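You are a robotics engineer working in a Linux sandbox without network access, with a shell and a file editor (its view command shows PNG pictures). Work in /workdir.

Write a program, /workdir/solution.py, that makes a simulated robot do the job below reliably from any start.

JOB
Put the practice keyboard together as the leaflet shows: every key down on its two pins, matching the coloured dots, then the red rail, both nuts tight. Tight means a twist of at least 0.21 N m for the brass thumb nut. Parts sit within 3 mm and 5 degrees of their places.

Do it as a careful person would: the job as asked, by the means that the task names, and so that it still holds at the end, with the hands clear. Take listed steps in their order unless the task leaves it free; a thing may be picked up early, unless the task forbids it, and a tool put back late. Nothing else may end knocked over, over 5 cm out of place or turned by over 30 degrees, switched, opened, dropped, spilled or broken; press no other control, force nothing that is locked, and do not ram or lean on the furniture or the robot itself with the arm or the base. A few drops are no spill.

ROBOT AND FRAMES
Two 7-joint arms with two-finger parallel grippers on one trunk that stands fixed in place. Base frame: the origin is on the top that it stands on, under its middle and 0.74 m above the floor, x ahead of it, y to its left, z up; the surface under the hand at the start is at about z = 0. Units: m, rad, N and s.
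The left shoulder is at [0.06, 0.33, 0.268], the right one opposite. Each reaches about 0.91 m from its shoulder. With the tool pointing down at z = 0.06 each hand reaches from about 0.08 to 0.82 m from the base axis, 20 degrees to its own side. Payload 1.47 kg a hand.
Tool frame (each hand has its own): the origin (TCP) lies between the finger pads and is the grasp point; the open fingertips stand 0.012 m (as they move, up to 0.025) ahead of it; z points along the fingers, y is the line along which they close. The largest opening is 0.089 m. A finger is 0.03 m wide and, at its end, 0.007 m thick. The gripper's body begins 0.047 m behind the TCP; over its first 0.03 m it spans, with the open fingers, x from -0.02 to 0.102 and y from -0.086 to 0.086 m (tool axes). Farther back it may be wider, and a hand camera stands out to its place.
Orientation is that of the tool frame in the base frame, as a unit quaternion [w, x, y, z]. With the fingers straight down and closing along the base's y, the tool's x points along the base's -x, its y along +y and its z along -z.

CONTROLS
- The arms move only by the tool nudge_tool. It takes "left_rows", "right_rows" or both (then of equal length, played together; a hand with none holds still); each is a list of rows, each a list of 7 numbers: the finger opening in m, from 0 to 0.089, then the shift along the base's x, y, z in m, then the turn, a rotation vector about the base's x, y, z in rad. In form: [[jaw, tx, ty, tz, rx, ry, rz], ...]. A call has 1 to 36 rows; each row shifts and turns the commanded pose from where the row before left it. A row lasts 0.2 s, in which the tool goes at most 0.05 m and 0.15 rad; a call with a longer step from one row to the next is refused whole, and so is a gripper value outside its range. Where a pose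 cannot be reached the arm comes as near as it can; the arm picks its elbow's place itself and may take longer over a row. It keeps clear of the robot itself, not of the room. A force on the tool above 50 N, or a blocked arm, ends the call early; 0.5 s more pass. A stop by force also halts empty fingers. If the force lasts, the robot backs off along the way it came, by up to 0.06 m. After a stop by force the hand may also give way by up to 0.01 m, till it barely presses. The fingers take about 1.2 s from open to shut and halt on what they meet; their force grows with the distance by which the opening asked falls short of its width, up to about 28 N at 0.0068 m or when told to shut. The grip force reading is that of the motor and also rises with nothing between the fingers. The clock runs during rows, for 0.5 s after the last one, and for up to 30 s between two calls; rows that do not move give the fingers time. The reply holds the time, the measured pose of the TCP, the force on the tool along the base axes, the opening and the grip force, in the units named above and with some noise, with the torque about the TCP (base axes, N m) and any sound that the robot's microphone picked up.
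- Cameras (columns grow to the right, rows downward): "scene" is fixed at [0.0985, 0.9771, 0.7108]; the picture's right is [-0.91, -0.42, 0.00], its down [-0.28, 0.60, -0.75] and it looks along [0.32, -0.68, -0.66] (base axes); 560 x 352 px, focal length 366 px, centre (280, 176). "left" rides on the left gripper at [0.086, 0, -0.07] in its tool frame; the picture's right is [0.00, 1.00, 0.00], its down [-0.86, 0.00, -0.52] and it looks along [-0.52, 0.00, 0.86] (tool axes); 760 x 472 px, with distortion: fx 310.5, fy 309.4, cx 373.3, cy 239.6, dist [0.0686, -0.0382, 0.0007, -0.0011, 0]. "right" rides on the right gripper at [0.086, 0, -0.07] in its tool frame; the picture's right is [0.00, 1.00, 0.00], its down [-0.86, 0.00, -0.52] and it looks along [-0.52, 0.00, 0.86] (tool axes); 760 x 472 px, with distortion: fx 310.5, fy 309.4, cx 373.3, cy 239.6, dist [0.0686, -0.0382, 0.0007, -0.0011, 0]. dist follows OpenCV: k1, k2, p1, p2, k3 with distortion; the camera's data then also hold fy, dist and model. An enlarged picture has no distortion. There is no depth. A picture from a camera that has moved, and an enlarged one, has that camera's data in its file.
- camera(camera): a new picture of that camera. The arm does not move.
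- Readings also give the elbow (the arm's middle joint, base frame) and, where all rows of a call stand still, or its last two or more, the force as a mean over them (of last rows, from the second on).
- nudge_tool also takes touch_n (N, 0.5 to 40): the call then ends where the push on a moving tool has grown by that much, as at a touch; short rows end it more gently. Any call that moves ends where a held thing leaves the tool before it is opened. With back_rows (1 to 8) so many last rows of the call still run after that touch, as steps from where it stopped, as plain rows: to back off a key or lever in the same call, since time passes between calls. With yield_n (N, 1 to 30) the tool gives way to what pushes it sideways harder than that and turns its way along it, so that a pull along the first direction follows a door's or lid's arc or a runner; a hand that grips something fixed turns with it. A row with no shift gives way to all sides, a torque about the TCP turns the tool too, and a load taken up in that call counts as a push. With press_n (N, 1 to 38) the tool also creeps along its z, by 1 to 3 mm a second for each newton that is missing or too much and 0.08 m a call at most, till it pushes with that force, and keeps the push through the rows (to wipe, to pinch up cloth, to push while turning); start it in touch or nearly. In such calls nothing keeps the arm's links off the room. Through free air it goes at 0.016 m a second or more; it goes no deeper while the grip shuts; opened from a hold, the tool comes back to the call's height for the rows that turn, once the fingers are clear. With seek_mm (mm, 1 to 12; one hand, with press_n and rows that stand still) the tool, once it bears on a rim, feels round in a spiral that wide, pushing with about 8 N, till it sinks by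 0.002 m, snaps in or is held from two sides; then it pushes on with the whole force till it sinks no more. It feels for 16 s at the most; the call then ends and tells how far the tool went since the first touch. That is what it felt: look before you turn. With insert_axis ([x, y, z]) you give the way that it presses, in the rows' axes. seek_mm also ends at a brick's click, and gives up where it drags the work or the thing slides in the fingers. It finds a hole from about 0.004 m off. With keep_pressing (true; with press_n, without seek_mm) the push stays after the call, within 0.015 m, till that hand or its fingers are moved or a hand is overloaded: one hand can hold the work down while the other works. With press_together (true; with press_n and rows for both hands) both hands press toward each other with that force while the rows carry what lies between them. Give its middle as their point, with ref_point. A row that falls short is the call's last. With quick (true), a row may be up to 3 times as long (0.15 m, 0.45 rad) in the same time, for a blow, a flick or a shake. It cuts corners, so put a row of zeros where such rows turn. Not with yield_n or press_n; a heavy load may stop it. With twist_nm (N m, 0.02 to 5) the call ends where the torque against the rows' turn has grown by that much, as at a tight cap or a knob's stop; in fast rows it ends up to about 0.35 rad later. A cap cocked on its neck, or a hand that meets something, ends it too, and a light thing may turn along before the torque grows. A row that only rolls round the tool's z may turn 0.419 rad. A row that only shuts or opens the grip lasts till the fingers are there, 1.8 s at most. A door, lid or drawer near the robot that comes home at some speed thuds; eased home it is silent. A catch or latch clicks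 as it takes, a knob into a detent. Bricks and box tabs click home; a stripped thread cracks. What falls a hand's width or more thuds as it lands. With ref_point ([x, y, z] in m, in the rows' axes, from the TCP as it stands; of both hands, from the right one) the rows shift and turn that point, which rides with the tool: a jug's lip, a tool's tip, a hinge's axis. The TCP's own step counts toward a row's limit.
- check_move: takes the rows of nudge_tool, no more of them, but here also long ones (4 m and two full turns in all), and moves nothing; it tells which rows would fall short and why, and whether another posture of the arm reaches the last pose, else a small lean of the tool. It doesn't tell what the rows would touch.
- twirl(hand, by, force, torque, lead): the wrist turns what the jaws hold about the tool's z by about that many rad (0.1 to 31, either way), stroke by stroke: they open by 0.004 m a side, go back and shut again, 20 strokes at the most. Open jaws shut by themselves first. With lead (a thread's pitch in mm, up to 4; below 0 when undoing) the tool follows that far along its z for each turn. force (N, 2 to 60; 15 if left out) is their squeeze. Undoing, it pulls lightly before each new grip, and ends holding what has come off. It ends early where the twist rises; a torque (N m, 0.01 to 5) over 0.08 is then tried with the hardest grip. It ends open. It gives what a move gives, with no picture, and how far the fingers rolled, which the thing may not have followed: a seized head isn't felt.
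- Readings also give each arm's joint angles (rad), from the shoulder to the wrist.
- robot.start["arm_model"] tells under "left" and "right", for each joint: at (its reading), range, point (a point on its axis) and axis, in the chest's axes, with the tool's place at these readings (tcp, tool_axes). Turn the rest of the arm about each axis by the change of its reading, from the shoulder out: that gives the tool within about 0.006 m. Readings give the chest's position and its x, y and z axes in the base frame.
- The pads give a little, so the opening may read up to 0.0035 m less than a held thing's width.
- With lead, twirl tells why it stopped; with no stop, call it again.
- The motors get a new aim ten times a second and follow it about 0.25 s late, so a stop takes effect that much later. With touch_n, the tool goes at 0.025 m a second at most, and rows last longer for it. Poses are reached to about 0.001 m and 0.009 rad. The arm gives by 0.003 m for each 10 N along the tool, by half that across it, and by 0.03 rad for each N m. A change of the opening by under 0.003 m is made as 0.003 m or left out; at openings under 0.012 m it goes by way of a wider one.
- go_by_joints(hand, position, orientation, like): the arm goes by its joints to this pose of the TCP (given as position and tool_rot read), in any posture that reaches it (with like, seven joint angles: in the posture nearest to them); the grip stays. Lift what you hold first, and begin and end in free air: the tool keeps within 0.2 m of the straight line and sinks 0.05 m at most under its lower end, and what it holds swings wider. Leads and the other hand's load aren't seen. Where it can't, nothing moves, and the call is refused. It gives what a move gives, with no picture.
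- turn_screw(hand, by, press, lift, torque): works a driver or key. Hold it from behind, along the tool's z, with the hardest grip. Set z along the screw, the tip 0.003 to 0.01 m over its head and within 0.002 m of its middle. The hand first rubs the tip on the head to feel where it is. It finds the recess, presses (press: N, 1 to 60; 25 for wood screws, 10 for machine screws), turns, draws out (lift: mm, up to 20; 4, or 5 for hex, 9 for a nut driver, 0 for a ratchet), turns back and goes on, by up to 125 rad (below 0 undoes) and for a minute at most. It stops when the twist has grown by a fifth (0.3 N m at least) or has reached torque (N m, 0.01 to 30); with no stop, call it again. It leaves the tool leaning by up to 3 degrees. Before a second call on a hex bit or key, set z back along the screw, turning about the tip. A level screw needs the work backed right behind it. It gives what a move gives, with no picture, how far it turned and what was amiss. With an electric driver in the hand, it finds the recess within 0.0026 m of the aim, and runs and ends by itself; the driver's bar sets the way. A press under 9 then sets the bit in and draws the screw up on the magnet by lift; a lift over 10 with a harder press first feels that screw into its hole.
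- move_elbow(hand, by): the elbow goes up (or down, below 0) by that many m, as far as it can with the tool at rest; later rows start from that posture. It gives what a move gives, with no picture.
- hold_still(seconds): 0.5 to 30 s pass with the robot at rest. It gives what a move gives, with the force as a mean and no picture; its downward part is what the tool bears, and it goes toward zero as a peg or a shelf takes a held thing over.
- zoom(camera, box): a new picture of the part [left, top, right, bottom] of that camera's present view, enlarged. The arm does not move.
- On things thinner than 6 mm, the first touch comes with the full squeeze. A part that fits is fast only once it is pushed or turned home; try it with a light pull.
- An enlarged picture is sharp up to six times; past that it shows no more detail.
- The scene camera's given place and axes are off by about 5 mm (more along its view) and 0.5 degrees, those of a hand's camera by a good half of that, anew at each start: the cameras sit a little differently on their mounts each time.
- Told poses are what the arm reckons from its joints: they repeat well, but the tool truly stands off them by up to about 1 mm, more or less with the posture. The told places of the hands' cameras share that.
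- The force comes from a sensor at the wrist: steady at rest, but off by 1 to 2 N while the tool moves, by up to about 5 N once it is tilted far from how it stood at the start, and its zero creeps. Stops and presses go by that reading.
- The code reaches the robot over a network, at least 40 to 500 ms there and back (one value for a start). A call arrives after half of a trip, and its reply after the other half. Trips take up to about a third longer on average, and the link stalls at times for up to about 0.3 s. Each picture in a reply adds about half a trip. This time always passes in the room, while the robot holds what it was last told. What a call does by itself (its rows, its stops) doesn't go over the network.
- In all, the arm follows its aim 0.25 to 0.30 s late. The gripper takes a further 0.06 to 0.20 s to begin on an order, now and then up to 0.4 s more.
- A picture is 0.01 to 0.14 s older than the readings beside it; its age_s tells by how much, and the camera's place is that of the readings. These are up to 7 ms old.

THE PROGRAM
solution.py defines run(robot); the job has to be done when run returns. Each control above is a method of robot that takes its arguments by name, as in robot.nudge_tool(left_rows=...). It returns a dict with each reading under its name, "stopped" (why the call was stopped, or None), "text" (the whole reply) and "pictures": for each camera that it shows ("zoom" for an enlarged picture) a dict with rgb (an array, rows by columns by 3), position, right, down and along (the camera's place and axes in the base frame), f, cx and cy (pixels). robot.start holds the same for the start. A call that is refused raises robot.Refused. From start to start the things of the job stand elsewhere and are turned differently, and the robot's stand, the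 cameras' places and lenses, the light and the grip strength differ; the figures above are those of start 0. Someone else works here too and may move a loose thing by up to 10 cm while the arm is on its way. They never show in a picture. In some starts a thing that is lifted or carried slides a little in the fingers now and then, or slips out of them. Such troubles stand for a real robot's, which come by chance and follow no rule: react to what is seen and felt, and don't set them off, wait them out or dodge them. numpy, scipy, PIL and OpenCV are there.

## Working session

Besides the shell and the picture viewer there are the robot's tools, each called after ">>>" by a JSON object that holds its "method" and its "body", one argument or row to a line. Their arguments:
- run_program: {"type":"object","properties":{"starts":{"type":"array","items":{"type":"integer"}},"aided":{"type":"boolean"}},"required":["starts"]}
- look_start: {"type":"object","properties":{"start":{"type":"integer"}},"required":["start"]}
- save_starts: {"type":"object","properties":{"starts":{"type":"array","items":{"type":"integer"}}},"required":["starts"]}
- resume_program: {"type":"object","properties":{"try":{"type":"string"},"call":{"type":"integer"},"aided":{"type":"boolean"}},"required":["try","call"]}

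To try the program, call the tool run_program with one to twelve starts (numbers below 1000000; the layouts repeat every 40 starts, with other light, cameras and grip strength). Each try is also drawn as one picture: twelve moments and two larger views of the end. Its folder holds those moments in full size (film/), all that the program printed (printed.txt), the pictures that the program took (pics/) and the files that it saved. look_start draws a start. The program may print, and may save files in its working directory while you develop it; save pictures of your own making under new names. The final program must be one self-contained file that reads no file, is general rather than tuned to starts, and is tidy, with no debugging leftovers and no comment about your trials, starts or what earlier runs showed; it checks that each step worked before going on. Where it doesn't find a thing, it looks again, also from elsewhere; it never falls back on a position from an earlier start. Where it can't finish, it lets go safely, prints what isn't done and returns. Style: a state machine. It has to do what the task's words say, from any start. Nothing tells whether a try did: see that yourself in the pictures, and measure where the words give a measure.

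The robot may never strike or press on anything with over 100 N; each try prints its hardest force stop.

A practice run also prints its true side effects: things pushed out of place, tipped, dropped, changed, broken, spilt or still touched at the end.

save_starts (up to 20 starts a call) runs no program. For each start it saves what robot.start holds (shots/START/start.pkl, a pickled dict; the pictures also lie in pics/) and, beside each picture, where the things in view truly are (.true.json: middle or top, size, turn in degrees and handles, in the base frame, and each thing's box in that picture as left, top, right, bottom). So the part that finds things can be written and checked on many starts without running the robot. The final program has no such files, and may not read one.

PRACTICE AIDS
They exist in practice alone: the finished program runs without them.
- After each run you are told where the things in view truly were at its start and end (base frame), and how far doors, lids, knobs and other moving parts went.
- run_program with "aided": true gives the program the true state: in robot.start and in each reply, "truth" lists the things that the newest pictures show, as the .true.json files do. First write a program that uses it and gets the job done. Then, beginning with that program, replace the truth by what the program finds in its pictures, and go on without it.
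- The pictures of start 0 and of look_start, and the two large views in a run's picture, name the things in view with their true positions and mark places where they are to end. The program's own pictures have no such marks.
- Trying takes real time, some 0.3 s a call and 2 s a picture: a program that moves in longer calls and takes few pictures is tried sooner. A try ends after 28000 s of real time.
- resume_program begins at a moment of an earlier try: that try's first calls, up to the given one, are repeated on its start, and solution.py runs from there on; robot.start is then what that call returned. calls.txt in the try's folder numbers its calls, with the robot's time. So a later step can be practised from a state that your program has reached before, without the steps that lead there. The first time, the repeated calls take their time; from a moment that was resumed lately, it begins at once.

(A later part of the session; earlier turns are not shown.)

```bash
cd /workdir && cat src/c_vision.py
```

```text
# ---------------------------------------------------------------- seeing

def colour_features(rgb):
    rgb = rgb + 4
    return np.stack([rgb.mean(-1), np.log(rgb[..., 0] / rgb[..., 1]), np.log(rgb[..., 1] / rgb[..., 2])], -1)


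def likeness(features, ranges):
    """1 for colours within a material's ranges, fading to 0 outside them."""
    excess = np.maximum(np.maximum(ranges[..., 0] - features, features - ranges[..., 1]), 0)
    return np.exp(-((excess / (18, 0.07, 0.07)) ** 2).sum(-1))


def hidden(points, eye, boxes):
    """Which points have one of the boxes between themselves and the eye."""
    out = np.zeros(len(points), bool)
    ray = eye - points
    ray[np.abs(ray) < 1e-9] = 1e-9
    for low, high in boxes:
        a, b = (low + 0.3 * MM - points) / ray, (high - 0.3 * MM - points) / ray
        enter, leave = np.minimum(a, b).max(1), np.maximum(a, b).min(1)
        out |= (enter < leave) & (leave > 0) & (enter < 1)
    return out


class View:
    """One picture of a hand camera."""

    def __init__(self, picture, hand, opening, mount_error):
        self.hand = hand
        self.rgb = cv2.GaussianBlur(np.asarray(picture["rgb"], np.float32), (0, 0), 0.6)
        self.focal = np.array([picture["f"], picture.get("fy", picture["f"])], float)
        self.centre = np.array([picture["cx"], picture["cy"]], float)
        self.distortion = np.array(picture.get("dist", np.zeros(5)), float)
        self.told = np.eye(4)
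        axes = np.array([picture["right"], picture["down"], picture["along"]], float).T
        self.told[:3, :3] = Rotation.from_matrix(axes).as_matrix()
        self.told[:3, 3] = picture["position"]
        self.camera = self.told @ twist(mount_error)
        self.clear = self._clear_of_fingers(opening)
        self._likeness, self._depth, self._expected = {}, None, None

    def pixels(self, points):
        """Where points, given in the camera's frame, lie in the picture."""
        depth = np.maximum(points[..., 2], 1e-3)
        x, y = np.clip(points[..., 0] / depth, -1.7, 1.7), np.clip(points[..., 1] / depth, -1.1, 1.1)
        k1, k2, p1, p2, k3 = self.distortion
        r2 = np.minimum(x * x + y * y, 2.6)
        gain = 1 + r2 * (k1 + r2 * (k2 + r2 * k3))
        bent = np.stack([x * gain + 2 * p1 * x * y + p2 * (r2 + 2 * x * x),
                         y * gain + p1 * (r2 + 2 * y * y) + 2 * p2 * x * y], -1)
        return bent * self.focal + self.centre

    def _clear_of_fingers(self, opening):
        clear = np.ones(self.rgb.shape[:2], np.uint8)
        to_camera = inverse(self.camera) @ self.hand
        inner, tip = opening / 2 / MM, -fingertip(opening) / MM
        finger = grid((-17, 17), (inner + 0.5, inner + 10), tip - 2) + grid((-17, 17), (inner + 0.5, inner + 18), 25)
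        link = grid((-19, 19), (inner + 2, inner + 25), 12) + grid((-19, 19), (min(inner + 2, 22), 62), 50)
        for side, corners in itertools.product((1, -1), (finger, link)):
            outline = self.pixels(apply(to_camera, np.array(corners) * (MM, side * MM, MM)))
            cv2.fillConvexPoly(clear, cv2.convexHull(outline.astype(np.int32)), 0)
        clear[:3], clear[-3:], clear[:, :3], clear[:, -3:] = 0, 0, 0, 0
        return clear.astype(bool)

    def _cells(self, pixels):
        rows, columns = self.clear.shape
        return (np.clip(np.rint(pixels[..., 1]).astype(int), 0, rows - 1),
                np.clip(np.rint(pixels[..., 0]).astype(int), 0, columns - 1))

    def shows(self, pixels):
        return self.clear[self._cells(pixels)]

    def colours(self, pixels):
        where = [pixels[..., 1], pixels[..., 0]]
        return np.stack([ndimage.map_coordinates(self.rgb[..., k], where, order=1, mode="nearest") for k in range(3)], -1)

    def _like(self, name, glare=False):
        if (name, glare) not in self._likeness:
            ranges = np.array(with_glare(MATERIALS[name]) if glare else MATERIALS[name], np.float32)
            self._likeness[name, glare] = likeness(colour_features(self.rgb), ranges)
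        return self._likeness[name, glare]

    def material(self, name, points, glare=False):
        """For points in the base frame: their likeness to a material, and whether they are in view."""
        cells = self._cells(self.pixels(apply(inverse(self.camera), points)))
        return self._like(name, glare)[cells], self.clear[cells]

    def expect(self, things):
        """Works out which pixels the table and the known things, as (shape, pose), account for."""
        points = np.vstack([apply(inverse(self.camera) @ where, shape.skin[:, :3]) for shape, where in things])
        materials = np.concatenate([shape.skin[:, 6] for shape, _ in things])
        far_first = np.argsort(-points[:, 2])
        coarse = tuple(index // 4 for index in self._cells(self.pixels(points[far_first])))
        drawn = np.full((*np.array(self.clear.shape) // 4 + 1, 2), (9, MATERIAL_NAMES.index("table")), np.float32)
        drawn[coarse] = np.c_[points[:, 2], materials][far_first]
        depth, material = drawn[tuple(np.indices(self.clear.shape) // 4)].transpose(2, 0, 1)
        self._depth = ndimage.maximum_filter(depth, 5)
        self._expected = np.maximum(self._like("table"), 0.5)
        for index in np.unique(material):
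            like = self._like(MATERIAL_NAMES[int(index)]) * ndimage.maximum_filter(material == index, 3)
            self._expected = np.maximum(self._expected, like)

    def novelty(self, name, points):
        """For points: how much better a material suits their pixels than what is expected, and whether they show."""
        points = apply(inverse(self.camera), points)
        cells = self._cells(self.pixels(points))
        shown = self.clear[cells] & (points[..., 2] < self._depth[cells] + 0.008)
        return (self._like(name)[cells] - self._expected[cells]) * shown, shown


def edge_candidates(view, shape, relative, reach, screens):
    """Looks across a shape's outlines for colour steps.

    `relative` takes the shape into the camera's frame; `screens` are (shape, pose in the
    camera's frame) of things that may hide it. Returns the visible rim rows, their pixels
    and outward directions, and for each the three best steps' offsets and strengths.
    """
    rim, eye = shape.rim, inverse(relative)[:3, 3]
    rim = rim[(unit(eye - rim[:, :3]) * rim[:, 6:9]).sum(1) > 0.1]
    rim = rim[~hidden(rim[:, :3], eye, shape.boxes)]
    for screen, where in screens:
        to_screen = inverse(where)
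        rim = rim[~hidden(apply(to_screen @ relative, rim[:, :3]), to_screen[:3, 3], screen.boxes)]
    points = apply(relative, rim[:, :3])
    at = view.pixels(points)
    along = view.pixels(apply(relative, rim[:, :3] + MM * rim[:, 3:6])) - at
    inward = view.pixels(apply(relative, rim[:, :3] + MM * np.cross(rim[:, 6:9], rim[:, 3:6]))) - at
    across = unit(along)[:, ::-1] * (1, -1)
    depth = (inward * across).sum(1)
    across *= -np.sign(depth)[:, None]
    keep = view.shows(at) & view.shows(at + 2 * across) & (np.abs(depth) * rim[:, 10] / MM > 2.4)
    rim, at, along, across, points = rim[keep], at[keep], along[keep], across[keep], points[keep]
    if not len(rim):
        return rim, at, across, np.zeros((0, 3)), np.zeros((0, 3))

    limit = np.maximum(reach * view.focal[0] / points[:, 2], 1.5)
    offsets = np.arange(-int(2 * limit.max()) - 6, int(2 * limit.max()) + 7) / 2
    line = at[:, None] + offsets[:, None] * across[:, None]
    profile = np.mean([view.colours(line + shift * along[:, None]) for shift in (-0.6, 0, 0.6)], 0)
    step = np.linalg.norm(profile[:, 6:-2] - profile[:, 2:-6], axis=-1)
    level = (profile[:, 6:-2] + profile[:, 2:-6]).mean(-1) / 2 + 25
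    inside = likeness(colour_features(profile[:, :-8]), RIM_RANGES[rim[:, 9].astype(int)][:, None])
    before, here, after = step[:, :-2], step[:, 1:-1], step[:, 2:]
    place = offsets[5:-5] + 0.25 * (before - after) / np.minimum(before - 2 * here + after, -1e-6)
    strength = np.clip((here / level[:, 1:-1] - 0.06) / 0.3, 0, 1) * (0.1 + 0.9 * inside[:, 1:-1])
    strength *= (here >= before) & (here > after) & (np.abs(place) <= limit[:, None])
    best = np.argsort(-strength, 1)[:, :3]
    return rim, at, across, np.take_along_axis(place, best, 1), np.take_along_axis(strength, best, 1)


def align(views, shape, relatives, spread, reach, screens=()):
    """Finds the parameters that lay a shape's outlines on the pictures' edges.

    `relatives(parameters)` gives the shape's pose in each view's camera frame, and `spread`
    how far each parameter is expected to lie from zero. Blur and shadow may swell each
    material's outline a little. Returns the parameters and, for the points of the upper
    outlines that were in view, whether each met an edge and whether it runs crosswise.
    """
    size, materials = len(spread), np.unique(shape.rim[:, 9])
    spread = np.r_[spread, np.full(len(materials), 0.25 * MM)]
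    values = np.zeros(len(spread))
    for window in (reach, 0.6 * reach, min(0.35 * reach, 1.5 * MM), 1.0 * MM):
        values[size:] = 0
        now = relatives(values[:size])
        nudged = [relatives(values[:size] + 1e-5 * axis) for axis in np.eye(size)]
        found = []
        for k, view in enumerate(views):
            others = [(screen, inverse(view.camera) @ where) for screen, where in screens]
            rim, at, across, place, strength = edge_candidates(view, shape, now[k], window, others)
            slopes = [((view.pixels(apply(other[k], rim[:, :3])) - at) * across).sum(1) / 1e-5 for other in nudged]
            scale = view.focal[0] / apply(now[k], rim[:, :3])[:, 2]
            slopes += [scale * (rim[:, 9] == material) for material in materials]
            upper = rim[:, 6:9] @ (view.camera @ now[k])[2, :3] > 0.6
            found.append((np.array(slopes).T, place, strength, scale, upper, np.abs(rim[:, 3]) < 0.7))
        slopes, place, strength, scale, upper, crosswise = (np.concatenate(column) for column in zip(*found))
        if upper.sum() < 8:
            return values[:size], np.zeros(1, bool), np.ones(1, bool)
        change = np.zeros(len(spread))
        for narrowing in (0.7, 0.7, 0.55, 0.45, 0.35, 0.35):
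            width = np.maximum(narrowing * window * scale, 0.55)[:, None]
            miss = place - (slopes @ change)[:, None]
            vote = strength * np.exp(-0.5 * (miss / width) ** 2)
            vote /= vote.sum(1, keepdims=True) + 0.15
            vote *= np.where(upper, 1.0, 0.3)[:, None]
            normal = (slopes.T * vote.sum(1)) @ slopes + np.diag(spread ** -2.0)
            change = np.linalg.solve(normal, slopes.T @ (vote * place).sum(1) - values / spread ** 2)
        values = values + change
    near = np.abs(place - (slopes @ change)[:, None]) < np.maximum(0.45 * MM * scale, 0.9)[:, None]
    return values[:size], (near & (strength > 0.2)).any(1)[upper], crosswise[upper]


@dataclass(eq=False)
class Sighting:
    kind: str
    pose: np.ndarray
    share: float = 0.0      # of the outline points in view, those that met an edge
    ends: float = 0.0       # the same for the outlines that run crosswise
    count: int = 0          # outline points in view
    colour: float = 0.0     # how well the colours agree
    astray: bool = False    # toppled, or lying on something

    @property
    def merit(self):
        return self.share * self.colour * self.count

    @property
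    def middle(self):
        return apply(self.pose, SHAPES[self.kind].middle)


LYING = (0.01, 0.01, 0.0003, 0.002, 0.002, 0.08)    # spread of a thing flat on the table


def colour_match(view, shape, poses, least_shown, glare=False):
    """How well a shape's colour marks agree with the picture, for each of many poses."""
    score, shown, total = np.ones(len(poses)), 0, 0
    for points, normal, material, expected in shape.marks:
        if poses[0][2, :3] @ normal < 0.6:
            continue
        placed = np.einsum("nij,pj->npi", poses[:, :3, :3], points) + poses[:, None, :3, 3]
        like, seen = view.material(material, placed, glare and expected)
        agreement = (((like if expected else 1 - like) * seen).sum(1) + 0.07) / (seen.sum(1) + 0.1)
        score *= agreement if expected else 0.4 + 0.6 * agreement
        if expected:
            shown, total = shown + seen.sum(1), total + len(points)
    return score * (shown >= least_shown * total)


def refit(view, kind, guess, spread=LYING, reach=4 * MM, screens=(), glare=True):
    """Fits a part, starting from a guess of its pose in the base frame."""
    shape, start = SHAPES[kind], inverse(view.camera) @ guess
    values, met, crosswise = align([view], shape, lambda six: [start @ twist(six)], spread, reach, screens)
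    fitted = guess @ twist(values)
    colour = colour_match(view, shape, fitted[None], 0.3, glare)[0]
    return Sighting(kind, fitted, met.mean(), met[crosswise].sum() / max(crosswise.sum(), 1), len(met), colour)


def search(view, kind, guess, offsets, spread, screens=(), enough=0.8):
    """Fits a part from a guess, and from guesses beside it if that does not fit well."""
    best = refit(view, kind, guess, spread, screens=screens)
    if min(best.share, best.ends + 0.2) < enough:
        tries = [refit(view, kind, guess @ offset, spread, screens=screens) for offset in offsets]
        other = max(tries, key=lambda seen: (seen.share + seen.ends) * (seen.count > 0.6 * best.count))
        other = refit(view, kind, other.pose, spread, screens=screens)
        best = other if other.share + other.ends > best.share + best.ends + 0.2 else best
    return best


def rough_poses(view, kind, centre, radius, resting, most):
    """The best few poses, by colour alone, of a part that lies within `radius` of `centre`."""
    shape = SHAPES[kind]
    marks = [m for m in shape.marks if m[3] and resting[2, :3] @ m[1] > 0.6]
    points, _, material, _ = marks[0]
    anchor = apply(resting, points.mean(0))
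    steps = np.arange(-radius, radius, 2.5 * MM)
    cells = np.stack(np.meshgrid(centre[0] + steps, centre[1] + steps, anchor[2]), -1)[:, :, 0]
    like, seen = view.material(material, cells)
    like = cv2.blur((like * seen).astype(np.float32), (3, 3))
    cells = cells[like > 0.62]
    yaws = np.arange(0, 2 * np.pi, 0.03) if kind != "nut" else np.zeros(1)
    turns = np.array([pose(yaw=yaw) @ pose(-anchor) @ resting for yaw in yaws])
    probes = [(apply(resting, p[k]) - anchor, m) for p, _, m, _ in marks[::-1] for k in (-1, 0, len(p) // 2)][:7]
    cell, turn = (index.ravel() for index in np.indices((len(cells), len(yaws))))
    misses = np.zeros(len(cell))
    for offset, name in probes:
        turned = np.c_[offset[0] * np.cos(yaws) - offset[1] * np.sin(yaws),
                       offset[0] * np.sin(yaws) + offset[1] * np.cos(yaws), np.full(len(yaws), offset[2])]
        like, seen = view.material(name, cells[cell] + turned[turn])
        misses += np.where(seen, 1 - like, 0.3)
        cell, turn, misses = cell[misses < 1.3], turn[misses < 1.3], misses[misses < 1.3]
    best = np.argsort(misses)[:60000]
    poses = turns[turn[best]]
    if not len(poses):
        return []
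    poses[:, :3, 3] += cells[cell[best]]
    scores, out = colour_match(view, shape, poses, 0.7), []
    while len(out) < most and scores.max() > 0.3:
        out.append(poses[scores.argmax()])
        off = apply(inverse(out[-1]), poses[:, :3, 3])
        parallel = poses[:, :3, 0] @ out[-1][:3, 0] > 0.9
        scores[parallel & (np.abs(off[:, 0]) < 0.03) & (np.linalg.norm(off[:, 1:], axis=1) < 0.012)] = 0
    return out


def detect(view, kind, centre=None, radius=0.5):
    """All parts of one kind that the picture shows lying on the table, the surest first."""
    centre = view.camera[:2, 3] if centre is None else centre
    most = {"black": 14, "nut": 8}.get(kind, 4)
    out = []
    for guess in rough_poses(view, kind, centre, radius, np.eye(4), most):
        seen = refit(view, kind, guess, reach=7 * MM, glare=False)
        out.append(refit(view, kind, flat(seen.pose), reach=3 * MM, glare=False))
    return sorted(out, key=lambda seen: -seen.merit)


def evidence(views, skin, poses, strictness=1.0):
    """For each of many poses: how much of a part's skin shows what nothing else explains, and how much could."""
    gained, possible = np.zeros(len(poses)), np.full(len(poses), 1e-6)
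    for index in np.unique(skin[:, 6]):
        patch, turns = skin[skin[:, 6] == index], poses[:, :3, :3].transpose(0, 2, 1)
        points, normals = patch[:, :3] @ turns + poses[:, None, :3, 3], patch[:, 3:6] @ turns
        for view in views:
            facing = np.maximum((unit(view.camera[:3, 3] - points) * normals).sum(-1), 0)
            gain, shown = view.novelty(MATERIAL_NAMES[int(index)], points)
            gained += (facing * np.maximum(gain, -strictness)).sum(1)
            possible += (facing * shown).sum(1) / 2
    return gained, possible


def find_anyhow(views, kind, points):
    """The pose, any way up and through some of these points, in which a part best explains the pictures.

    The views must have been told what to expect. The sighting's colour is the share of the
    part that they bear out, less if its surroundings look the same; its count is that area.
    """
    shape, chance = SHAPES[kind], np.random.default_rng(0)
    materials = shape.skin[:, 6].astype(int)
    gain, shown = np.sum([view.novelty(MATERIAL_NAMES[materials[0]], points) for view in views], 0)
    points = points[gain > 0.2 * np.maximum(shown, 2)]
    if len(points) < 3:
        return Sighting(kind, np.eye(4))
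    rarity = np.bincount(materials)[materials] ** -0.4     # small features tell most about the way it lies
    skin = chance.choice(shape.skin, 400, p=rarity / rarity.sum())
    skin[:, :3] -= shape.middle
    size = np.ptp(shape.corners, axis=0)

    def best_of(poses, strictness=1.0):
        return poses[evidence(views, skin, np.array(poses), strictness)[0].argmax()]

    def polish(best, scales, strictness=1.0):
        for scale in scales:
            steps = chance.normal(size=(160, 6)) * (chance.random((160, 6)) < 0.5) * scale
            poses = best @ twists(steps * (0.05 * size[0], 0.003, 0.003, 0.25, 0.006 / size[0], 0.006 / size[0]))
            poses[:, 2, 3] -= np.minimum((poses[:, 2, :3] @ skin[:, :3].T).min(1) + poses[:, 2, 3], 0)
            best = best_of(poses, strictness)
        return best

    a, b = points[chance.integers(len(points), size=(2, 8000))]
    x, y, z = (b - a).T
    angles = np.c_[np.arctan2(y, x), np.arctan2(-z, np.hypot(x, y)), chance.uniform(0, 2 * np.pi, len(a))]
    poses = twists(np.c_[a, Rotation.from_euler("ZYX", angles).as_rotvec()])
    scores, starts = evidence(views, skin[:60], poses, 0.1)[0], []
    for _ in range(4):
        starts.append(poses[scores.argmax()])
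        scores[np.linalg.norm(a - starts[-1][:3, 3], axis=1) < 0.04] = -np.inf
    axis = best_of([polish(start, (2, 2, 1.5, 1.5, 1), 0.2) for start in starts], 0.4)
    turned = [axis @ pose(yaw=yaw, roll=roll) for yaw, roll, _ in grid((0, np.pi), np.arange(4) * np.pi / 2, 0)]
    best = best_of([polish(start, (1.5, 1, 1, 0.7, 0.5, 0.3), 0.7) for start in turned])
    best = polish(best, (0.7, 0.5, 0.3, 0.2, 0.15))
    beside = [pose(apply(pose(yaw=heading(best)), offset)) @ best
              for offset in grid((-size[0] - 0.008, size[0] + 0.008), 0, 0) + grid(0, (-0.035, 0.035), 0)]
    gained, possible = evidence(views, skin, np.array([best, *beside]))
    share = (gained[0] - 1.5 * np.maximum(gained[1:], 0).mean()) / possible[0]
    area = gained[0] * len(shape.skin) / len(skin)
    if kind in ("rail", "nut") and best[2, 2] < 0:
        best = best @ pose(roll=np.pi)
    if kind == "nut":
        best = best @ pose(yaw=np.arctan2(-best[2, 0], best[2, 1]))
    return Sighting(kind, best @ pose(-shape.middle), count=area, colour=share, astray=True)


def find_mount_error(views, frames, screens):
    """How a camera truly sits on its hand, from the frame's pose as each of its views showed it.

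    Returns that error, the frame's pose, and the share of its outlines that then fit.
    """
    shape = SHAPES["frame"]
    spread = np.array([0.003] * 3 + [0.006] * 3 + [0.01, 0.01, 0.0005, 0.001, 0.001, 0.03])
    points = shape.rim[::20, :3]
    shown = [view.pixels(apply(inverse(view.camera) @ frame, points)) for view, frame in zip(views, frames)]

    def relatives(values):
        return [inverse(view.told @ twist(values[:6])) @ flat(frames[0]) @ twist(values[6:]) for view in views]

    def misses(values):
        off = [(view.pixels(apply(relative, points)) - at)[view.shows(at)].ravel()
               for view, relative, at in zip(views, relatives(values), shown)]
        return np.concatenate([*off, values / spread])

    rough = least_squares(misses, np.zeros(12), x_scale=spread, loss="soft_l1").x
    change, met, _ = align(views, shape, lambda values: relatives(rough + values), spread, 3 * MM, screens)
    values = rough + change
    return values[:6], flat(frames[0]) @ twist(values[6:]), met.mean()
```

```bash
cd /workdir && cat src/d_arm.py src/e_job.py
```

```text
# ---------------------------------------------------------------- moving

OPEN = 0.089
TOUCH = 4.0             # N
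ROW_SHIFT, ROW_TURN, MOST_ROWS = 0.048, 0.145, 36
LEAST_WRIST = -0.6      # the wrist's turn from the arm's bearing lies within one circle from here
ARM_LENGTH, WRIST_HEIGHT, WRIST_OFFSET = 0.632, 0.247, 0.076    # shoulder to wrist; wrist above and beside the TCP
CAMERA_PLACE = np.array([-0.086, 0, 0.07])
HAND_OUTLINE = MM * np.vstack([grid((-105, 40), (-50, 50), 50), grid(0, (-86, 86), 50), grid(0, 0, -25),
                               ring(50, 130), ring(65, 230)])
USUAL_JOINTS = [0.6, -0.6, -0.2, 2.3, -0.1, 1.4, -2.4]
HIGH = 0.37             # above everything on the table
POST_RADIUS = 0.095     # kept round the arms' bases and the trunk
FAR_LIMIT = 0.52        # beyond this x, the hand goes no farther out than a move's ends lie


def camera_over(place, yaw, tilt):
    """The hand pose that puts the camera at a place; a tilt of 0.54 looks straight down."""
    return pose(place, yaw, tilt) @ pose(-CAMERA_PLACE)


def backed(hand, distance):
    return hand @ pose((0, 0, distance))


def step_between(a, b):
    return np.r_[b[:3, 3] - a[:3, 3], Rotation.from_matrix(b[:3, :3] @ a[:3, :3].T).as_rotvec()]


def stepped(start, step):
    out = twist(step)
    out[:3, :3], out[:3, 3] = out[:3, :3] @ start[:3, :3], start[:3, 3] + step[:3]
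    return out


class Halted(Exception):
    """A move through free air did not get to its end."""


class Arm:
    """One arm with its gripper and camera. `aim` is the hand pose last commanded."""

    def __init__(self, robot, name):
        self.robot, self.name, self.reply = robot, name, robot.start
        self.side = 1 if name == "left" else -1
        shoulders = {hand: np.add(model["point"][0], robot.start["chest position"])[:2]
                     for hand, model in robot.start["arm_model"].items() if hand in ("left", "right")}
        self.shoulder, self.shoulder_height = shoulders[name], robot.start["chest position"][2]
        self.posts = np.array([*shoulders.values(), robot.start["chest position"][:2]])
        self.aim, self.jaw = self.hand, OPEN
        self.mount_error, self.calibrated = np.zeros(6), False

    def reading(self, name):
        return np.array(self.reply[f"{self.name}_{name}"], float)

    @property
    def hand(self):
        tool = np.eye(4)
        tool[:3, :3] = Rotation.from_quat(np.roll(self.reading("tool_rot"), -1)).as_matrix()
        tool[:3, 3] = self.reading("position")
        return tool @ TOOL_TO_HAND

    @property
    def opening(self):
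        return float(self.reading("gripper_width"))

    def look(self):
        picture = self.robot.camera(camera=self.name)["pictures"][self.name]
        return View(picture, self.hand, self.opening, self.mount_error)

    def rows(self, poses):
        return [[self.jaw, *map(float, step_between(a, b))] for a, b in zip([self.aim, *poses], poses)]

    def follow(self, poses, **options):
        """Goes through hand poses, a row each; tells whether the hand got to the last."""
        rows = self.rows([*poses, poses[-1]])
        for first in range(0, len(rows), MOST_ROWS):
            self.reply = self.robot.nudge_tool(**{f"{self.name}_rows": rows[first:first + MOST_ROWS]}, **options)
            if self.reply["stopped"]:
                break
        miss = step_between(poses[-1], self.hand)
        arrived = not self.reply["stopped"] and np.linalg.norm(miss[:3]) < 0.003 and np.linalg.norm(miss[3:]) < 0.03
        self.aim = stepped(poses[-1], 0.25 * miss) if arrived else self.hand
        return arrived

    def grip(self, opening):
        self.jaw = float(opening)
        self.follow([self.aim])

    def line(self, target, pace=ROW_SHIFT):
        """Hand poses straight to a target, `pace` apart at most."""
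        step = step_between(self.aim, target)
        count = int(max(np.linalg.norm(step[:3]) / pace, np.linalg.norm(step[3:]) / ROW_TURN)) + 1
        return [stepped(self.aim, step * k / count) for k in range(1, count + 1)]

    def move(self, target, pace=ROW_SHIFT):
        if not self.follow(self.line(target, pace)):
            raise Halted

    def feel(self, target):
        """Goes slowly toward a pose till something is touched; returns by how much it fell short."""
        self.follow(self.line(target, 0.005), touch_n=TOUCH)
        return np.linalg.norm(self.hand[:3, 3] - target[:3, 3])

    def withdraw(self, distance=0.04):
        self.move(self.drawn_in(backed(self.aim, distance)), 0.015)

    def rise_to(self, height, pace=ROW_SHIFT):
        if self.aim[2, 3] < height - 0.003:
            self.move(self.drawn_in(raised(self.aim, height - self.aim[2, 3])), pace)

    def unwind(self, load=()):
        """Takes the arm back to its usual posture, if its shoulder has wound up over many moves."""
        joints = self.reading("joint angles")
        if abs(joints[0] - USUAL_JOINTS[0]) < 1.1 and abs(joints[2]) < 2.2:
            return
        usual = pose((0.33, 0.25 * self.side, HIGH), 0.45 * self.side)
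        self.follow(self.route(usual, load))
        turn = np.roll(Rotation.from_matrix((usual @ TOOL_TO_HAND)[:3, :3]).as_quat(), 1)
        self.reply = self.robot.go_by_joints(hand=self.name, position=usual[:3, 3].tolist(),
                                             orientation=turn.tolist(), like=USUAL_JOINTS)
        self.aim = self.hand

    def polar(self, hand):
        """A hand pose as reach and bearing from the shoulder, wrist turn, height, pitch and roll."""
        away = hand[:2, 3] - self.shoulder
        bearing = np.arctan2(away[1], away[0])
        yaw, pitch, roll = Rotation.from_matrix(hand[:3, :3]).as_euler("ZYX")
        wrist = (self.side * (yaw - bearing) - LEAST_WRIST) % (2 * np.pi) + LEAST_WRIST
        return np.array([np.linalg.norm(away), bearing, wrist, hand[2, 3], pitch, roll])

    def from_polar(self, polar):
        reach, bearing, wrist, height, pitch, roll = polar
        place = self.shoulder + reach * np.array([np.cos(bearing), np.sin(bearing)])
        return pose((*place, height), bearing + self.side * wrist, pitch, roll)

    def too_far(self, hand):
        x, y, z = apply(inverse(hand), (*self.shoulder, self.shoulder_height))
        return np.hypot(np.hypot(x, y) - WRIST_OFFSET, z - WRIST_HEIGHT) > ARM_LENGTH

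    def drawn_in(self, hand):
        """A hand pose, brought as much nearer to the shoulder as the arm's length demands."""
        inward = pose((*0.004 * unit(self.shoulder - hand[:2, 3]), 0))
        for _ in range(100):
            if not self.too_far(hand):
                break
            hand = inward @ hand
        return hand

    def intrusion(self, hand, body=HAND_OUTLINE, far=np.inf):
        """How deep the hand comes into the room kept round the posts, or beyond `far` along x."""
        points = apply(hand, body)
        into_post = POST_RADIUS - np.linalg.norm(points[:, None, :2] - self.posts, axis=-1).min(-1)
        beyond = (points[:, 0] - far) * (points[:, 2] < 0.3)
        return max((into_post * (points[:, 2] < 0.42)).max(), beyond.max(), 0)

    def lookout(self, place, yaw, back, height):
        """A hand pose from which the camera looks at a place on the table, as near to the wish as the room allows."""
        def candidate(turn, farther):
            tilt = 0.54 - np.arctan2(back + farther, height)
            hand = pose((*place[:2], 0), yaw + turn) @ camera_over((-back - farther, 0, height), 0, tilt)
            reach, _, wrist = self.polar(hand)[:3]
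            awkward = self.intrusion(hand, far=FAR_LIMIT + 0.02) + max(0.24 - reach, 0)
            awkward += apart(hand, self.drawn_in(hand)) + 0.02 * (wrist < 0.1 or wrist > 5.4)
            return 0.06 * abs(turn) + abs(farther) + 10 * awkward, hand

        options = itertools.product(np.arange(-6, 6) * np.pi / 6, (0, 0.06, 0.12, 0.18))
        return min((candidate(*option) for option in options), key=lambda entry: entry[0])[1]

    def sweep(self, corners):
        """Hand poses, a row apart, through corners given in polar form."""
        poses = []
        for a, b in zip(corners, corners[1:]):
            reach, bearing, wrist, height, pitch, roll = b - a
            way = np.linalg.norm([reach, bearing * max(a[0], b[0]), height])
            turn = np.linalg.norm([bearing + self.side * wrist, abs(pitch) + abs(roll)])
            count = int(max(way / ROW_SHIFT, turn / ROW_TURN, abs(wrist) / (1.5 * ROW_TURN))) + 1
            poses += [self.from_polar(a + (b - a) * k / count) for k in range(1, count + 1)]
        return poses

    def route(self, target, load=()):
        """A way to a pose that keeps the hand and its load off the robot and the far side of the table."""
        target = self.drawn_in(target)
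        start, end = self.polar(self.aim), self.polar(target)
        by_joint = self.reading("joint angles")[6] + np.pi - 0.2
        start[2] = by_joint + wrap(start[2] - by_joint)
        routes = [self.sweep([start, end])]
        for x, y in itertools.product((0.26, 0.32, 0.38), np.linspace(self.aim[1, 3], target[1, 3], 4)):
            turning = []
            for hand, corner in ((self.aim, start), (target, end)):
                there = self.polar(pose((x, y, max(start[3], end[3])), heading(hand)))
                there[2] = np.clip(corner[2] + wrap(there[2] - corner[2]), LEAST_WRIST, LEAST_WRIST + 2 * np.pi)
                turning.append(there)
            if 0.22 < turning[0][0] < 0.66:
                routes.append(self.sweep([start, *turning, end]))
        body = np.vstack([HAND_OUTLINE, np.reshape(load, (-1, 3))])
        far = max(FAR_LIMIT, apply(self.aim, body)[:, 0].max(), apply(target, body)[:, 0].max())
        return min(routes, key=lambda way: len(way) + 1e5 * sum(self.intrusion(hand, body, far) ** 2 for hand in way))

    def travel(self, target, load=()):
        if not self.follow(self.route(target, load)):
            raise Halted

    def can_reach(self, target):
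        """Whether the arm gets down to a pose and up again."""
        way = self.route(raised(backed(target, 0.05), 0.08))
        way = way[(len(way) - 1) % 3::3] + [backed(target, 0.05), target, raised(target, 0.13)]
        reply = self.robot.check_move(**{f"{self.name}_rows": self.rows(way[-MOST_ROWS:])})
        return "every row is in reach" in reply


# ---------------------------------------------------------------- the job

@dataclass
class Step:
    """One line of the leaflet: a kind of part and its pose in the frame when it is in place."""
    name: str
    kind: str
    seat: np.ndarray
    fitted: bool = False


def leaflet():
    def at(x, y, z, yaw=0.0):
        return pose(np.array([x, y, z]) * MM, yaw)

    steps = [Step(f"white key {note}", note, at(WHITE_PIN_X, y, FELT_Z)) for note, y in zip(NOTES, WHITE_Y)]
    steps += [Step(f"black key {k + 1}", "black", at(BLACK_PIN_X, y, FELT_Z)) for k, y in enumerate(BLACK_Y)]
    steps.append(Step("red rail", "rail", at(STUD_X, 0, CHEEK_Z, np.pi / 2)))
    steps += [Step(f"thumb nut {k + 1}", "nut", at(STUD_X, y, CHEEK_Z + 14)) for k, y in enumerate((STUD_Y, -STUD_Y))]
    return steps


def fitting_places(kind):
    """Where along a part it is gripped to be put in its seat, the best place first.

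    Keys are held behind the balance pins and clear of the studs.
    """
    if kind in ("rail", "nut"):
        return np.arange(-15, -80, -15) * MM if kind == "rail" else np.zeros(1)
    in_frame = np.array([55, 60] if kind in (NOTES[0], NOTES[-1]) else [55, 65, 75, 85])
    return (in_frame - (BLACK_PIN_X if kind == "black" else WHITE_PIN_X)) * MM


def moving_places(kind):
    """Where along a part it can be gripped just to move it."""
    ends = SHAPES[kind].corners[:, 0]
    return np.zeros(1) if kind == "nut" else np.linspace(ends.min() + 0.008, ends.max() - 0.008, 18)


class Grasp:
    """A way to hold a part: at a place along it, from above its top or some quarter turns round its length."""

    def __init__(self, kind, along, quarter=0, yaw=0.0, pitch=0.0):
        self.along, self.quarter, self.pitch = along, quarter, pitch
        face, skin = pose(roll=quarter * np.pi / 2), SHAPES[kind].skin[:, :3]
        section = apply(inverse(face), skin[np.abs(skin[:, 0] - along) < 0.016])
        (_, left, bottom), (_, right, top) = section.min(0), section.max(0)
        depth = {"rail": 0.009, "nut": 0.012}.get(kind, 0.008)
        tips = bottom + np.clip(top - bottom - depth, 0.003 + 0.015 * abs(np.sin(pitch)), 0.012)
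        self.width = right - left
        self.hand = backed(face @ pose((along, (left + right) / 2, tips), yaw, pitch), fingertip(self.width))


def gripper_clearance(hand, opening, points):
    """How far the gripper stays from the nearest of some points on other things."""
    inner = opening / 2 / MM
    solids = np.array([     # x from, x to, |y| from, |y| to, lowest z: pads, their backs, links, body, camera
        (-15.5, 15.5, inner, inner + 7.3, -25), (-9, 9, inner, inner + 14, -16.5), (-14, 14, inner, inner + 18, 13),
        (-9, 9, inner, inner + 26, 18), (-9, 9, inner, inner + 38, 26), (-9, 9, inner, inner + 60, 32),
        (-31, 26, 0, 52, 46), (-112, -70, 0, 25, 63)]) * MM
    x, y, z = apply(inverse(hand), points).T[:, :, None]
    outside = np.maximum.reduce([solids[:, 0] - x, x - solids[:, 1], solids[:, 2] - abs(y), abs(y) - solids[:, 3],
                                 solids[:, 4] - z])
    return float(outside.min(initial=0.05))


@dataclass
class Plan:
    """One way to take a part, to its seat or else to a free spot on the table."""
    cost: float
    part: Sighting
    arm: Arm
    grasp: Grasp
    opening: float
    seat: np.ndarray = None     # in the frame

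    @property
    def hand(self):
        return self.part.pose @ self.grasp.hand


# Camera places for the left arm, mirrored for the right: over the table (x, y, yaw),
# and about the frame's middle (x, y, z, yaw, tilt).
LOOKOUTS = [(0.17, 0.08, -0.3), (0.42, 0.13, 0.0), (0.40, 0.53, 0.7), (0.14, 0.66, 1.6)]
STUDY = [(-0.02, 0, 0.27, 0, 0.5), (-0.13, 0.09, 0.27, -0.5, 0.3), (-0.14, 0, 0.22, 0, 0.05),
         (-0.13, -0.09, 0.27, 0.6, 0.3), (0, -0.08, 0.25, 1.57, 0.4), (-0.02, -0.1, 0.2, 1.57, 0),
         (0.04, -0.05, 0.29, 2.5, 0.4)]
CARRY_HEIGHT, HOVER = 0.17, 0.05
MEETING = (0.33, 0, 0.17)   # where one hand passes a part to the other
NEAREST = 0.17          # the wrist's least reach from the shoulder
WRIST = (0, 0, 0.15)

# Spreads for the fits. The pads keep a part parallel to themselves.
IN_HAND = (0.002, 0.001, 0.001, 1e-5, 0.03, 0.008)
RAIL_IN_HAND = (0.002, 0.001, 0.0005, 1e-5, 0.03, 1e-5)
STANDING = (0.003, 0.003, 0.0005, 0.001, 0.001, 0.01)
SEATED = (0.001, 0.0003, 0.003, 0.003, 0.03, 0.003)
ROUND_ABOUT = [pose((x * MM, y * MM, 0)) for x, y, _ in grid((-9, 0, 9), (-9, 0, 9), 0)]

BORNE_OUT = 0.2         # least share of a fallen part that the pictures have to bear out
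TIGHT = 0.27            # N m; the job asks for 0.21
PITCH = 0.001
MOST_STROKES, MOST_VISITS = 45, 14

CELL = 0.005
TABLE_CELLS = np.stack(np.meshgrid(np.arange(0, 0.65, CELL), np.arange(-0.85, 0.9, CELL), 0, indexing="ij"), -1)[:, :, 0]
CLUTTER_HEIGHT = 0.12   # assumed for whatever else stands on the table


def believable(seen):
    return seen.share > 0.7 and seen.colour > (0.45 if seen.kind == "nut" else 0.6) and seen.count >= 25


def confirm_upright(views, part):
    """The part as the best of some pictures shows it standing on the table, if one does."""
    if part.pose[2, 2] < 0.95 or part.pose[2, 3] > 0.005:
        return None
    fits = [refit(view, part.kind, flat(part.pose), reach=7 * MM) for view in views]
    fits = [seen for seen in fits if believable(seen) and seen.share > (0.85 if part.astray else 0.7)]
    return max(fits, key=lambda seen: seen.merit, default=None)


def on_cells(points):
    """The table's cells that lie under some points."""
    covered = np.zeros(TABLE_CELLS.shape[:2], bool)
    cells = np.rint((points - TABLE_CELLS[0, 0])[:, :2] / CELL).astype(int)
    covered[tuple(cells[((cells >= 0) & (cells < covered.shape)).all(1)].T)] = True
    return covered


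def key_release(step, held):
    """A key's pose in the frame as it is let go.

    The fingers have to stay above the neighbours, so the key is tilted nose down
    till its front pin has entered as well; it slides the rest down its pins.
    """
    black = step.kind == "black"
    beside = CHEEK_Z if step.kind in (NOTES[0], NOTES[-1]) else FELT_Z + 20
    front = ((BLACK_FRONT_X - BLACK_PIN_X) if black else (WHITE_FRONT_X - WHITE_PIN_X)) * MM
    tip = apply(inverse(held), [-0.015, 0, -fingertip(0)])
    nose = (FELT_Z + 3.5) * MM
    tilt = np.clip(((beside + 1) * MM - tip[2] - nose) / (tip[0] - front), 0, 0.1)
    return pose(step.seat[:3, 3] + (0, 0, nose - FELT_Z * MM - front * tilt), 0, -tilt)


def descent(goal, height, snags, radius, lean=0.0):
    """A part's poses on its way down to a goal, from a height above it.

    Within the ranges of height where it may snag on a tip, it creeps and circles by `radius`.
    It leans lengthwise for most of the way, so that one end meets its tip before the other.
    """
    way = []
    while height > 0:
        circling = radius and any(low < height <= high for low, high in snags)
        phase = len(way) * np.pi / 3
        circle = radius * circling * np.array([np.cos(phase), np.sin(phase), 0, 0, 0, 5.5 * np.sin(1.4 * phase)])
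        way.append(raised(goal, height) @ twist(circle) @ pose(pitch=lean * min(height / 0.012, 1)))
        creep = 0.3 * MM if circling else 4 * MM
        height = max([height - creep] + [high for _, high in snags if high < height])
    return way + [goal]


class State(Enum):
    SURVEY = auto()
    CALIBRATE = auto()
    CHOOSE = auto()
    HUNT = auto()
    LOCATE = auto()
    GRASP = auto()
    HANDOVER = auto()
    SHIFT = auto()
    CARRY = auto()
    LOWER = auto()
    TIGHTEN = auto()
    RELEASE = auto()
    INSPECT = auto()
    RECOVER = auto()
    FINISH = auto()
```

```bash
cd /workdir && sed -n 1,320p src/f_machine.py
```

```text
class Assembly:
    """The state machine. Each state is the method of its name and returns the next state."""

    def __init__(self, robot):
        self.robot = robot
        self.arms = [Arm(robot, "left"), Arm(robot, "right")]
        self.steps = leaflet()
        self.frame = None       # the frame's pose
        self.loose = []         # sightings of the parts that are not fitted yet
        self.leads = []         # places where a missing part may lie
        self.unfound = Counter()    # the parts that the last survey did not see
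        self.viewed = np.zeros(TABLE_CELLS.shape[:2], bool)
        self.bare = np.zeros(TABLE_CELLS.shape[:2], bool)       # where the table's top has been seen
        self.field = None       # the table's cells among which the parts lay at first
        self.foreign = None     # those where other things stand, or the table has ended
        self.arm, self.step, self.plan = self.arms[0], self.steps[0], None
        self.held = None        # the part's pose in the hand, while one is held
        self.screw = None       # the hand's place on a nut that sits on its stud and is not tight yet
        self.failed = []        # hand poses at which a grasp came to nothing
        self.visits = Counter()

    def run(self):
        state = State.SURVEY
        while state is not State.FINISH and self.visits[state] < MOST_VISITS * (4 if state is State.CHOOSE else 1):
            self.visits[state] += 1
            try:
                state = getattr(self, state.name.lower())()
            except (Halted, self.robot.Refused):
                state = State.RECOVER
        self.finish()

    # ------------------------------------------------------------ what is where

    def needed(self):
        return Counter(step.kind for step in self.steps if not step.fitted)

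    def missing(self):
        return self.needed() - Counter(seen.kind for seen in self.loose)

    def screens(self):
        """What stands in the frame and may hide other things."""
        return [(SHAPES[step.kind], self.frame @ step.seat) for step in self.steps if step.fitted]

    def things(self, but=None):
        """The frame and all parts whose places are known, as (shape, pose)."""
        loose = [(SHAPES[seen.kind], seen.pose) for seen in self.loose if seen is not but]
        return [(SHAPES["frame"], self.frame), *self.screens(), *loose]

    def obstacles(self, but=None):
        """Points on top of these things."""
        return np.vstack([apply(self.frame, PIN_TIPS), *(shape.roof(where) for shape, where in self.things(but))])

    def in_frame(self, points, margin=0.0):
        return (np.abs(apply(inverse(self.frame), points)[..., :2]) - margin < (0.15, 0.113)).all(-1)

    def by_robot(self, radius):
        """The table's cells round the arms' bases and the trunk."""
        return np.linalg.norm(TABLE_CELLS[..., None, :2] - self.arm.posts, axis=-1).min(-1) < radius

    def clutter(self):
        """The cells under whatever else stands on the table."""
        return self.foreign & self.viewed & ~self.by_robot(POST_RADIUS)

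    def map_table(self):
        """Notes the parts' field, and where no view has shown the table over a broad patch though no part lies there."""
        points = self.obstacles()
        self.field = within(TABLE_CELLS[..., :2], (0, points[:, 1].min() - 0.02), (FAR_LIMIT, points[:, 1].max() + 0.02))
        unseen = ~self.bare & (ndimage.distance_transform_edt(~on_cells(points)) * CELL > 0.02)
        unseen = ndimage.binary_closing(unseen, np.ones((5, 5)))
        self.foreign = ndimage.binary_propagation(ndimage.binary_opening(unseen, np.ones((8, 8))), mask=unseen)

    def take_stock(self, view, kinds, centre=None, radius=0.5):
        """Notes the parts of these kinds that a picture shows on the table, and returns them."""
        like, shown = view.material("table", TABLE_CELLS)
        self.viewed |= shown
        self.bare |= shown & (like > 0.5)
        found = [seen for kind in kinds for seen in detect(view, kind, centre, radius)
                 if believable(seen) and min(arm.polar(seen.pose)[0] for arm in self.arms) < 0.8]
        if any(step.fitted for step in self.steps):
            eye, nearer = view.camera[:3, 3], 1 - FELT_Z * MM / view.camera[2, 3]
            found = [seen for seen in found
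                     if seen.kind == "dots" or not self.in_frame(eye + nearer * (seen.pose[:3, 3] - eye))]
        for seen in found:
            def same(other):
                near = apart(other.pose, seen.pose) < 0.018
                return other.kind == seen.kind and (near or seen.kind not in ("black", "nut"))
            if all(other.merit < seen.merit for other in self.loose if same(other)):
                self.loose = [other for other in self.loose if not same(other)] + [seen]
        return found

    def find_missing(self, views, cells, kinds):
        """The best account that a part of one of these kinds gives of what some pictures show over some cells."""
        for view in views:
            view.expect(self.things())
        cells = cells & ~self.by_robot(0.07) & (ndimage.distance_transform_edt(~self.foreign) * CELL > 0.02)
        points = (TABLE_CELLS[cells][:, None] + grid(0, 0, np.arange(0.008, 0.11, 0.008))).reshape(-1, 3)
        found = [find_anyhow(views, kind, points[(points[:, 2] < 0.035) | self.in_frame(points, 0.1 * (kind != "nut"))])
                 for kind in kinds]
        return max(found, key=lambda seen: seen.count * max(seen.colour, 0))

    def lose(self, part):
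        self.loose = [seen for seen in self.loose if seen is not part]
        self.leads.append(part.middle)

    def holds_part(self):
        return self.arm.jaw == 0 and self.arm.opening > 0.005

    def see_held(self, view):
        """Measures the part in the fingers; tells whether it was seen there."""
        kind, pads = self.plan.part.kind, backed(self.plan.grasp.hand, -0.02)
        slides = [pads @ pose((x * MM, 0, z * MM), 0, pitch) @ inverse(pads)
                  for x, z, pitch in grid((-14, -7, 0, 7, 14), (-4, 0), (-0.15, 0, 0.15))]
        seen = search(view, kind, view.hand @ self.held, slides, RAIL_IN_HAND if kind == "rail" else IN_HAND)
        found = seen.share > 0.5 and seen.ends > 0.4
        if found:
            self.held = inverse(view.hand) @ seen.pose
        return found

    def see_frame(self, view, screens=()):
        """Measures the frame again; tells whether it was seen at or near its last place."""
        screens = [*self.screens(), *screens]
        seen = search(view, "dots", self.frame, ROUND_ABOUT, STANDING, screens, 0.7)
        found = seen.share > 0.6 and seen.count > 60
        if found:
            self.frame = refit(view, "frame", seen.pose, STANDING, 1.5 * MM, screens).pose
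        return found

    def find_frame(self):
        """Looks for the frame from higher up, in case it has been moved."""
        side = 0.1 * np.cos(2.0 * sum(self.visits.values()))
        place = np.array([min(self.frame[0, 3], 0.42) - 0.08, self.frame[1, 3] + side, 0.45])
        self.arm.travel(camera_over(place, heading(self.arm.aim), 0.4), self.load())
        for seen in detect(self.arm.look(), "dots", self.frame[:2, 3], 0.3)[:1]:
            if believable(seen):
                self.frame = flat(seen.pose)

    def load(self):
        return () if self.held is None else apply(self.held, SHAPES[self.plan.part.kind].corners)

    # ------------------------------------------------------------ planning

    def ways(self, part, arm):
        """Grasps of a part, each with the seat that it serves, if any, and what speaks against it."""
        kind, seat, spins = part.kind, self.step.seat, np.arange(16) * np.pi / 8
        places = () if part.astray else fitting_places(kind)
        for along in places:
            against = abs(along - places[0])
            if kind == "nut":
                for yaw in spins:
                    yield Grasp(kind, 0, 0, yaw), seat @ pose(yaw=arm.side * np.pi / 2 - heading(self.frame) - yaw), 0
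            elif kind == "rail":
                for turn in (0, np.pi):
                    yield Grasp(kind, along), seat @ pose(yaw=turn), against
                    yield Grasp(kind, -along, 0, np.pi), seat @ pose(yaw=turn), against
            else:
                yield Grasp(kind, along), seat, against
        for quarter in (0, 1, -1, 2):
            if (part.pose @ pose(roll=quarter * np.pi / 2))[2, 2] < 0.55:
                continue
            yaws = spins if kind == "nut" and quarter == 0 else (0, np.pi)
            for along, yaw, pitch in itertools.product(moving_places(kind), yaws, (0, 0.25, -0.25, 0.5, -0.5)):
                against = 1 + 3 * abs(along) + abs(pitch) + 0.5 * abs(quarter)
                yield Grasp(kind, along, quarter, yaw, pitch), None, against

    def plans(self, part, arm):
        """The ways to take a part that are in an arm's reach, with their costs."""
        points = np.vstack([self.obstacles(part), TABLE_CELLS[::2, ::2].reshape(-1, 3) - (0, 0, 0.003)])
        points, clutter = (points[np.linalg.norm(points[:, :2] - part.middle[:2], axis=1) < 0.26]
                           for points in (points, TABLE_CELLS[self.clutter()] + (0, 0, CLUTTER_HEIGHT)))
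        margins = (0.009, 0.006, 0.003) if part.astray else (0.006, 0.002) if part.kind == "nut" else (0.0035, 0.002)
        for grasp, seat, cost in self.ways(part, arm):
            hand = part.pose @ grasp.hand
            reach = onward = np.linalg.norm(apply(hand, WRIST)[:2] - arm.shoulder)
            if seat is not None:
                pick, place = arm.polar(hand), arm.polar(self.frame @ seat @ grasp.hand)
                onward = place[0]
                cost += 0.02 * abs(pick[2] - place[2]) + 0.02 * abs(place[2] - np.pi)
                if arm.too_far(self.frame @ seat @ grasp.hand):
                    continue
            if reach < NEAREST or hand[2, 2] < 0.6 or arm.too_far(hand) or arm.too_far(backed(hand, HOVER)):
                continue
            cost += max(reach, onward) + 2 * max(0.26 - reach, 0) + 2 * (1 - hand[2, 2]) + 100 * arm.intrusion(hand)
            cost += 2 * sum(apart(other, hand) < 0.009 and np.trace(inverse(other) @ hand) > 3.97 for other in self.failed)
            for margin in margins:
                room = gripper_clearance(hand, grasp.width + 2 * margin, points)
                if room > 0.002:
                    break
            cost += 20 * max(0.006 - room, 0) + 1500 * min(max(0.0005 - room, 0), 0.004) + 100 * (margins[0] - margin)
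            cost += 150 * min(max(-gripper_clearance(hand, grasp.width + 2 * margin, clutter), 0), 0.02)
            yield Plan(cost, part, arm, grasp, grasp.width + 2 * margin, seat)

    def best_plan(self, parts, arms):
        """The cheapest plan that an arm can carry out; that arm is given the room for it."""
        plans = [plan for part in parts for arm in arms for plan in self.plans(part, arm)]
        for plan in sorted(plans, key=lambda plan: plan.cost)[:40]:
            self.use(plan.arm)
            from_posts = np.linalg.norm(plan.arm.posts - plan.hand[:2, 3], axis=1).min()
            easy = from_posts > 0.27 and plan.arm.polar(plan.hand)[0] < 0.6 and plan.hand[2, 2] > 0.99
            if easy or plan.arm.can_reach(plan.hand):
                return plan
        return None

    def free_spot(self, hand):
        """A pose on the table for the held part, with room round it and in easy reach of the hand that holds it so."""
        free = self.field & self.bare & ~on_cells(self.obstacles()) & ~self.by_robot(POST_RADIUS)
        room = ndimage.distance_transform_edt(np.pad(free, 1))[1:-1, 1:-1] * CELL
        room = np.minimum(room, ndimage.distance_transform_edt(~self.clutter()) * CELL / 3)
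        fitter = min(self.arms, key=lambda other: other.polar(self.frame @ self.step.seat)[0])
        places, spots = TABLE_CELLS[::2, ::2].reshape(-1, 3), []
        for yaw in heading(self.frame) + np.arange(12) * np.pi / 6:
            turned = pose(yaw=yaw)
            under = (places[:, None] + apply(turned, SHAPES[self.plan.part.kind].corners) - TABLE_CELLS[0, 0]) / CELL
            least = ndimage.map_coordinates(room, [under[..., 0], under[..., 1]], order=0).min(1)
            cost = 30 * np.maximum(0.03 - least, 0) + 0.03 * abs(wrap(yaw - heading(self.frame)))
            cost += 0.3 * np.linalg.norm(places[:, :2] - self.frame[:2, 3], axis=1)
            for user, wrist in ((self.arm, apply(turned @ hand, WRIST)), (fitter, np.zeros(3))):
                reach = np.linalg.norm((places + wrist)[:, :2] - user.shoulder, axis=1)
                from_posts = np.linalg.norm((places + wrist)[:, None, :2] - user.posts, axis=-1).min(1)
                cost += 20 * np.maximum(np.abs(reach - 0.44) - 0.19, 0) + 20 * np.maximum(0.21 - from_posts, 0)
            spots.append((cost.min(), pose(places[cost.argmin()], yaw)))
        return min(spots, key=lambda spot: spot[0])[1]

    def release_pose(self):
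        """The held part's pose in the frame as it is let go."""
        if self.step.kind == "nut":
            return raised(self.plan.seat, 0.004)
        return self.plan.seat if self.step.kind == "rail" else key_release(self.step, self.held)

    # ------------------------------------------------------------ small actions

    def park(self, arm):
        parked = pose((0.25, 0.62 * arm.side, HIGH), 1.3 * arm.side)
        if np.linalg.norm(arm.aim[:3, 3] - parked[:3, 3]) > 0.02:
            arm.rise_to(HIGH - 0.1)
            arm.unwind()
            arm.rise_to(HIGH)
            arm.travel(parked)

    def use(self, arm):
        """Makes room for one arm by parking the other at its own side."""
        for self.arm in self.arms:
            if self.arm is not arm:
                self.park(self.arm)
        self.arm = arm

    def let_go(self):
        self.held = None
        self.arm.grip(self.arm.opening + 0.006)

    def lift(self):
        """Takes the held part straight up, till all of it is clear of the things on the table."""
        lowest = apply(self.arm.aim, self.load())[:, 2].min()
        self.arm.rise_to(max(CARRY_HEIGHT, self.arm.aim[2, 3] + 0.11 - lowest))

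    # ------------------------------------------------------------ states

    def survey(self):
        """Looks over the whole table for the frame and the loose parts."""
        aside = 0.03 * np.sin(2.0 * (self.visits[State.SURVEY] - 1))
        self.loose, views = [], []
        for arm in self.arms:
            arm.jaw = OPEN
            arm.rise_to(HIGH)
        for arm in self.arms:
            self.use(arm)
            arm.unwind()
            for x, y, yaw in LOOKOUTS:
                arm.follow(arm.route(camera_over((x + abs(aside), (y + aside) * arm.side, 0.46), yaw * arm.side, 0.3)))
                views.append(arm.look())
                self.take_stock(views[-1], ["dots", *self.needed()])
        found, self.loose = sorted(self.loose, key=lambda seen: -seen.share * seen.colour), []
        for seen in found:
            if seen.kind == "dots":
                self.frame = flat(seen.pose)
            elif self.missing()[seen.kind]:
                self.loose.append(seen)
        if self.frame is None:
            return State.SURVEY
        if self.field is None:
            self.map_table()
        self.unfound = self.missing()
        traces = [self.find_missing(views, self.viewed, [kind]) for kind in self.unfound]
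        self.leads = [trace.middle for trace in traces if trace.count > 0]
        return State.CALIBRATE

    def calibrate(self):
        """Finds how each camera sits on its hand, from the frame seen under several turns."""
        for arm in self.arms[::-1]:
            if arm.calibrated:
                continue
            self.use(arm)
            views, frames = [], []
            for x, y, z, yaw, tilt in STUDY:
                arm.follow(arm.route(pose(self.frame[:3, 3]) @ camera_over((x, y * arm.side, z), yaw * arm.side, tilt)))
                view = arm.look()
                seen = search(view, "frame", flat(self.frame), ROUND_ABOUT, LYING, self.screens(), 0.72)
                if seen.share > 0.6:
                    self.frame = refit(view, "frame", seen.pose, screens=self.screens()).pose
                    views.append(view)
                    frames.append(self.frame)
            if len(views) < 4:
                return State.SURVEY
            mount_error, frame, share = find_mount_error(views, frames, self.screens())
            if share < 0.6:
                return State.SURVEY
            arm.mount_error, arm.calibrated, self.frame = mount_error, True, frame
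        return State.CHOOSE

    def choose(self):
        """Takes the leaflet's next step, and settles the part and the arm for it. Fallen parts are seen to first."""
        step = next((step for step in self.steps if not step.fitted), None)
        if step is None:
            return State.FINISH
        if step is not self.step:
            self.step, self.visits, self.failed = step, Counter(), []
        self.arm.rise_to(CARRY_HEIGHT)
        self.unfound &= self.missing()
        if self.missing() and self.leads:
            return State.HUNT
        self.leads = []
```

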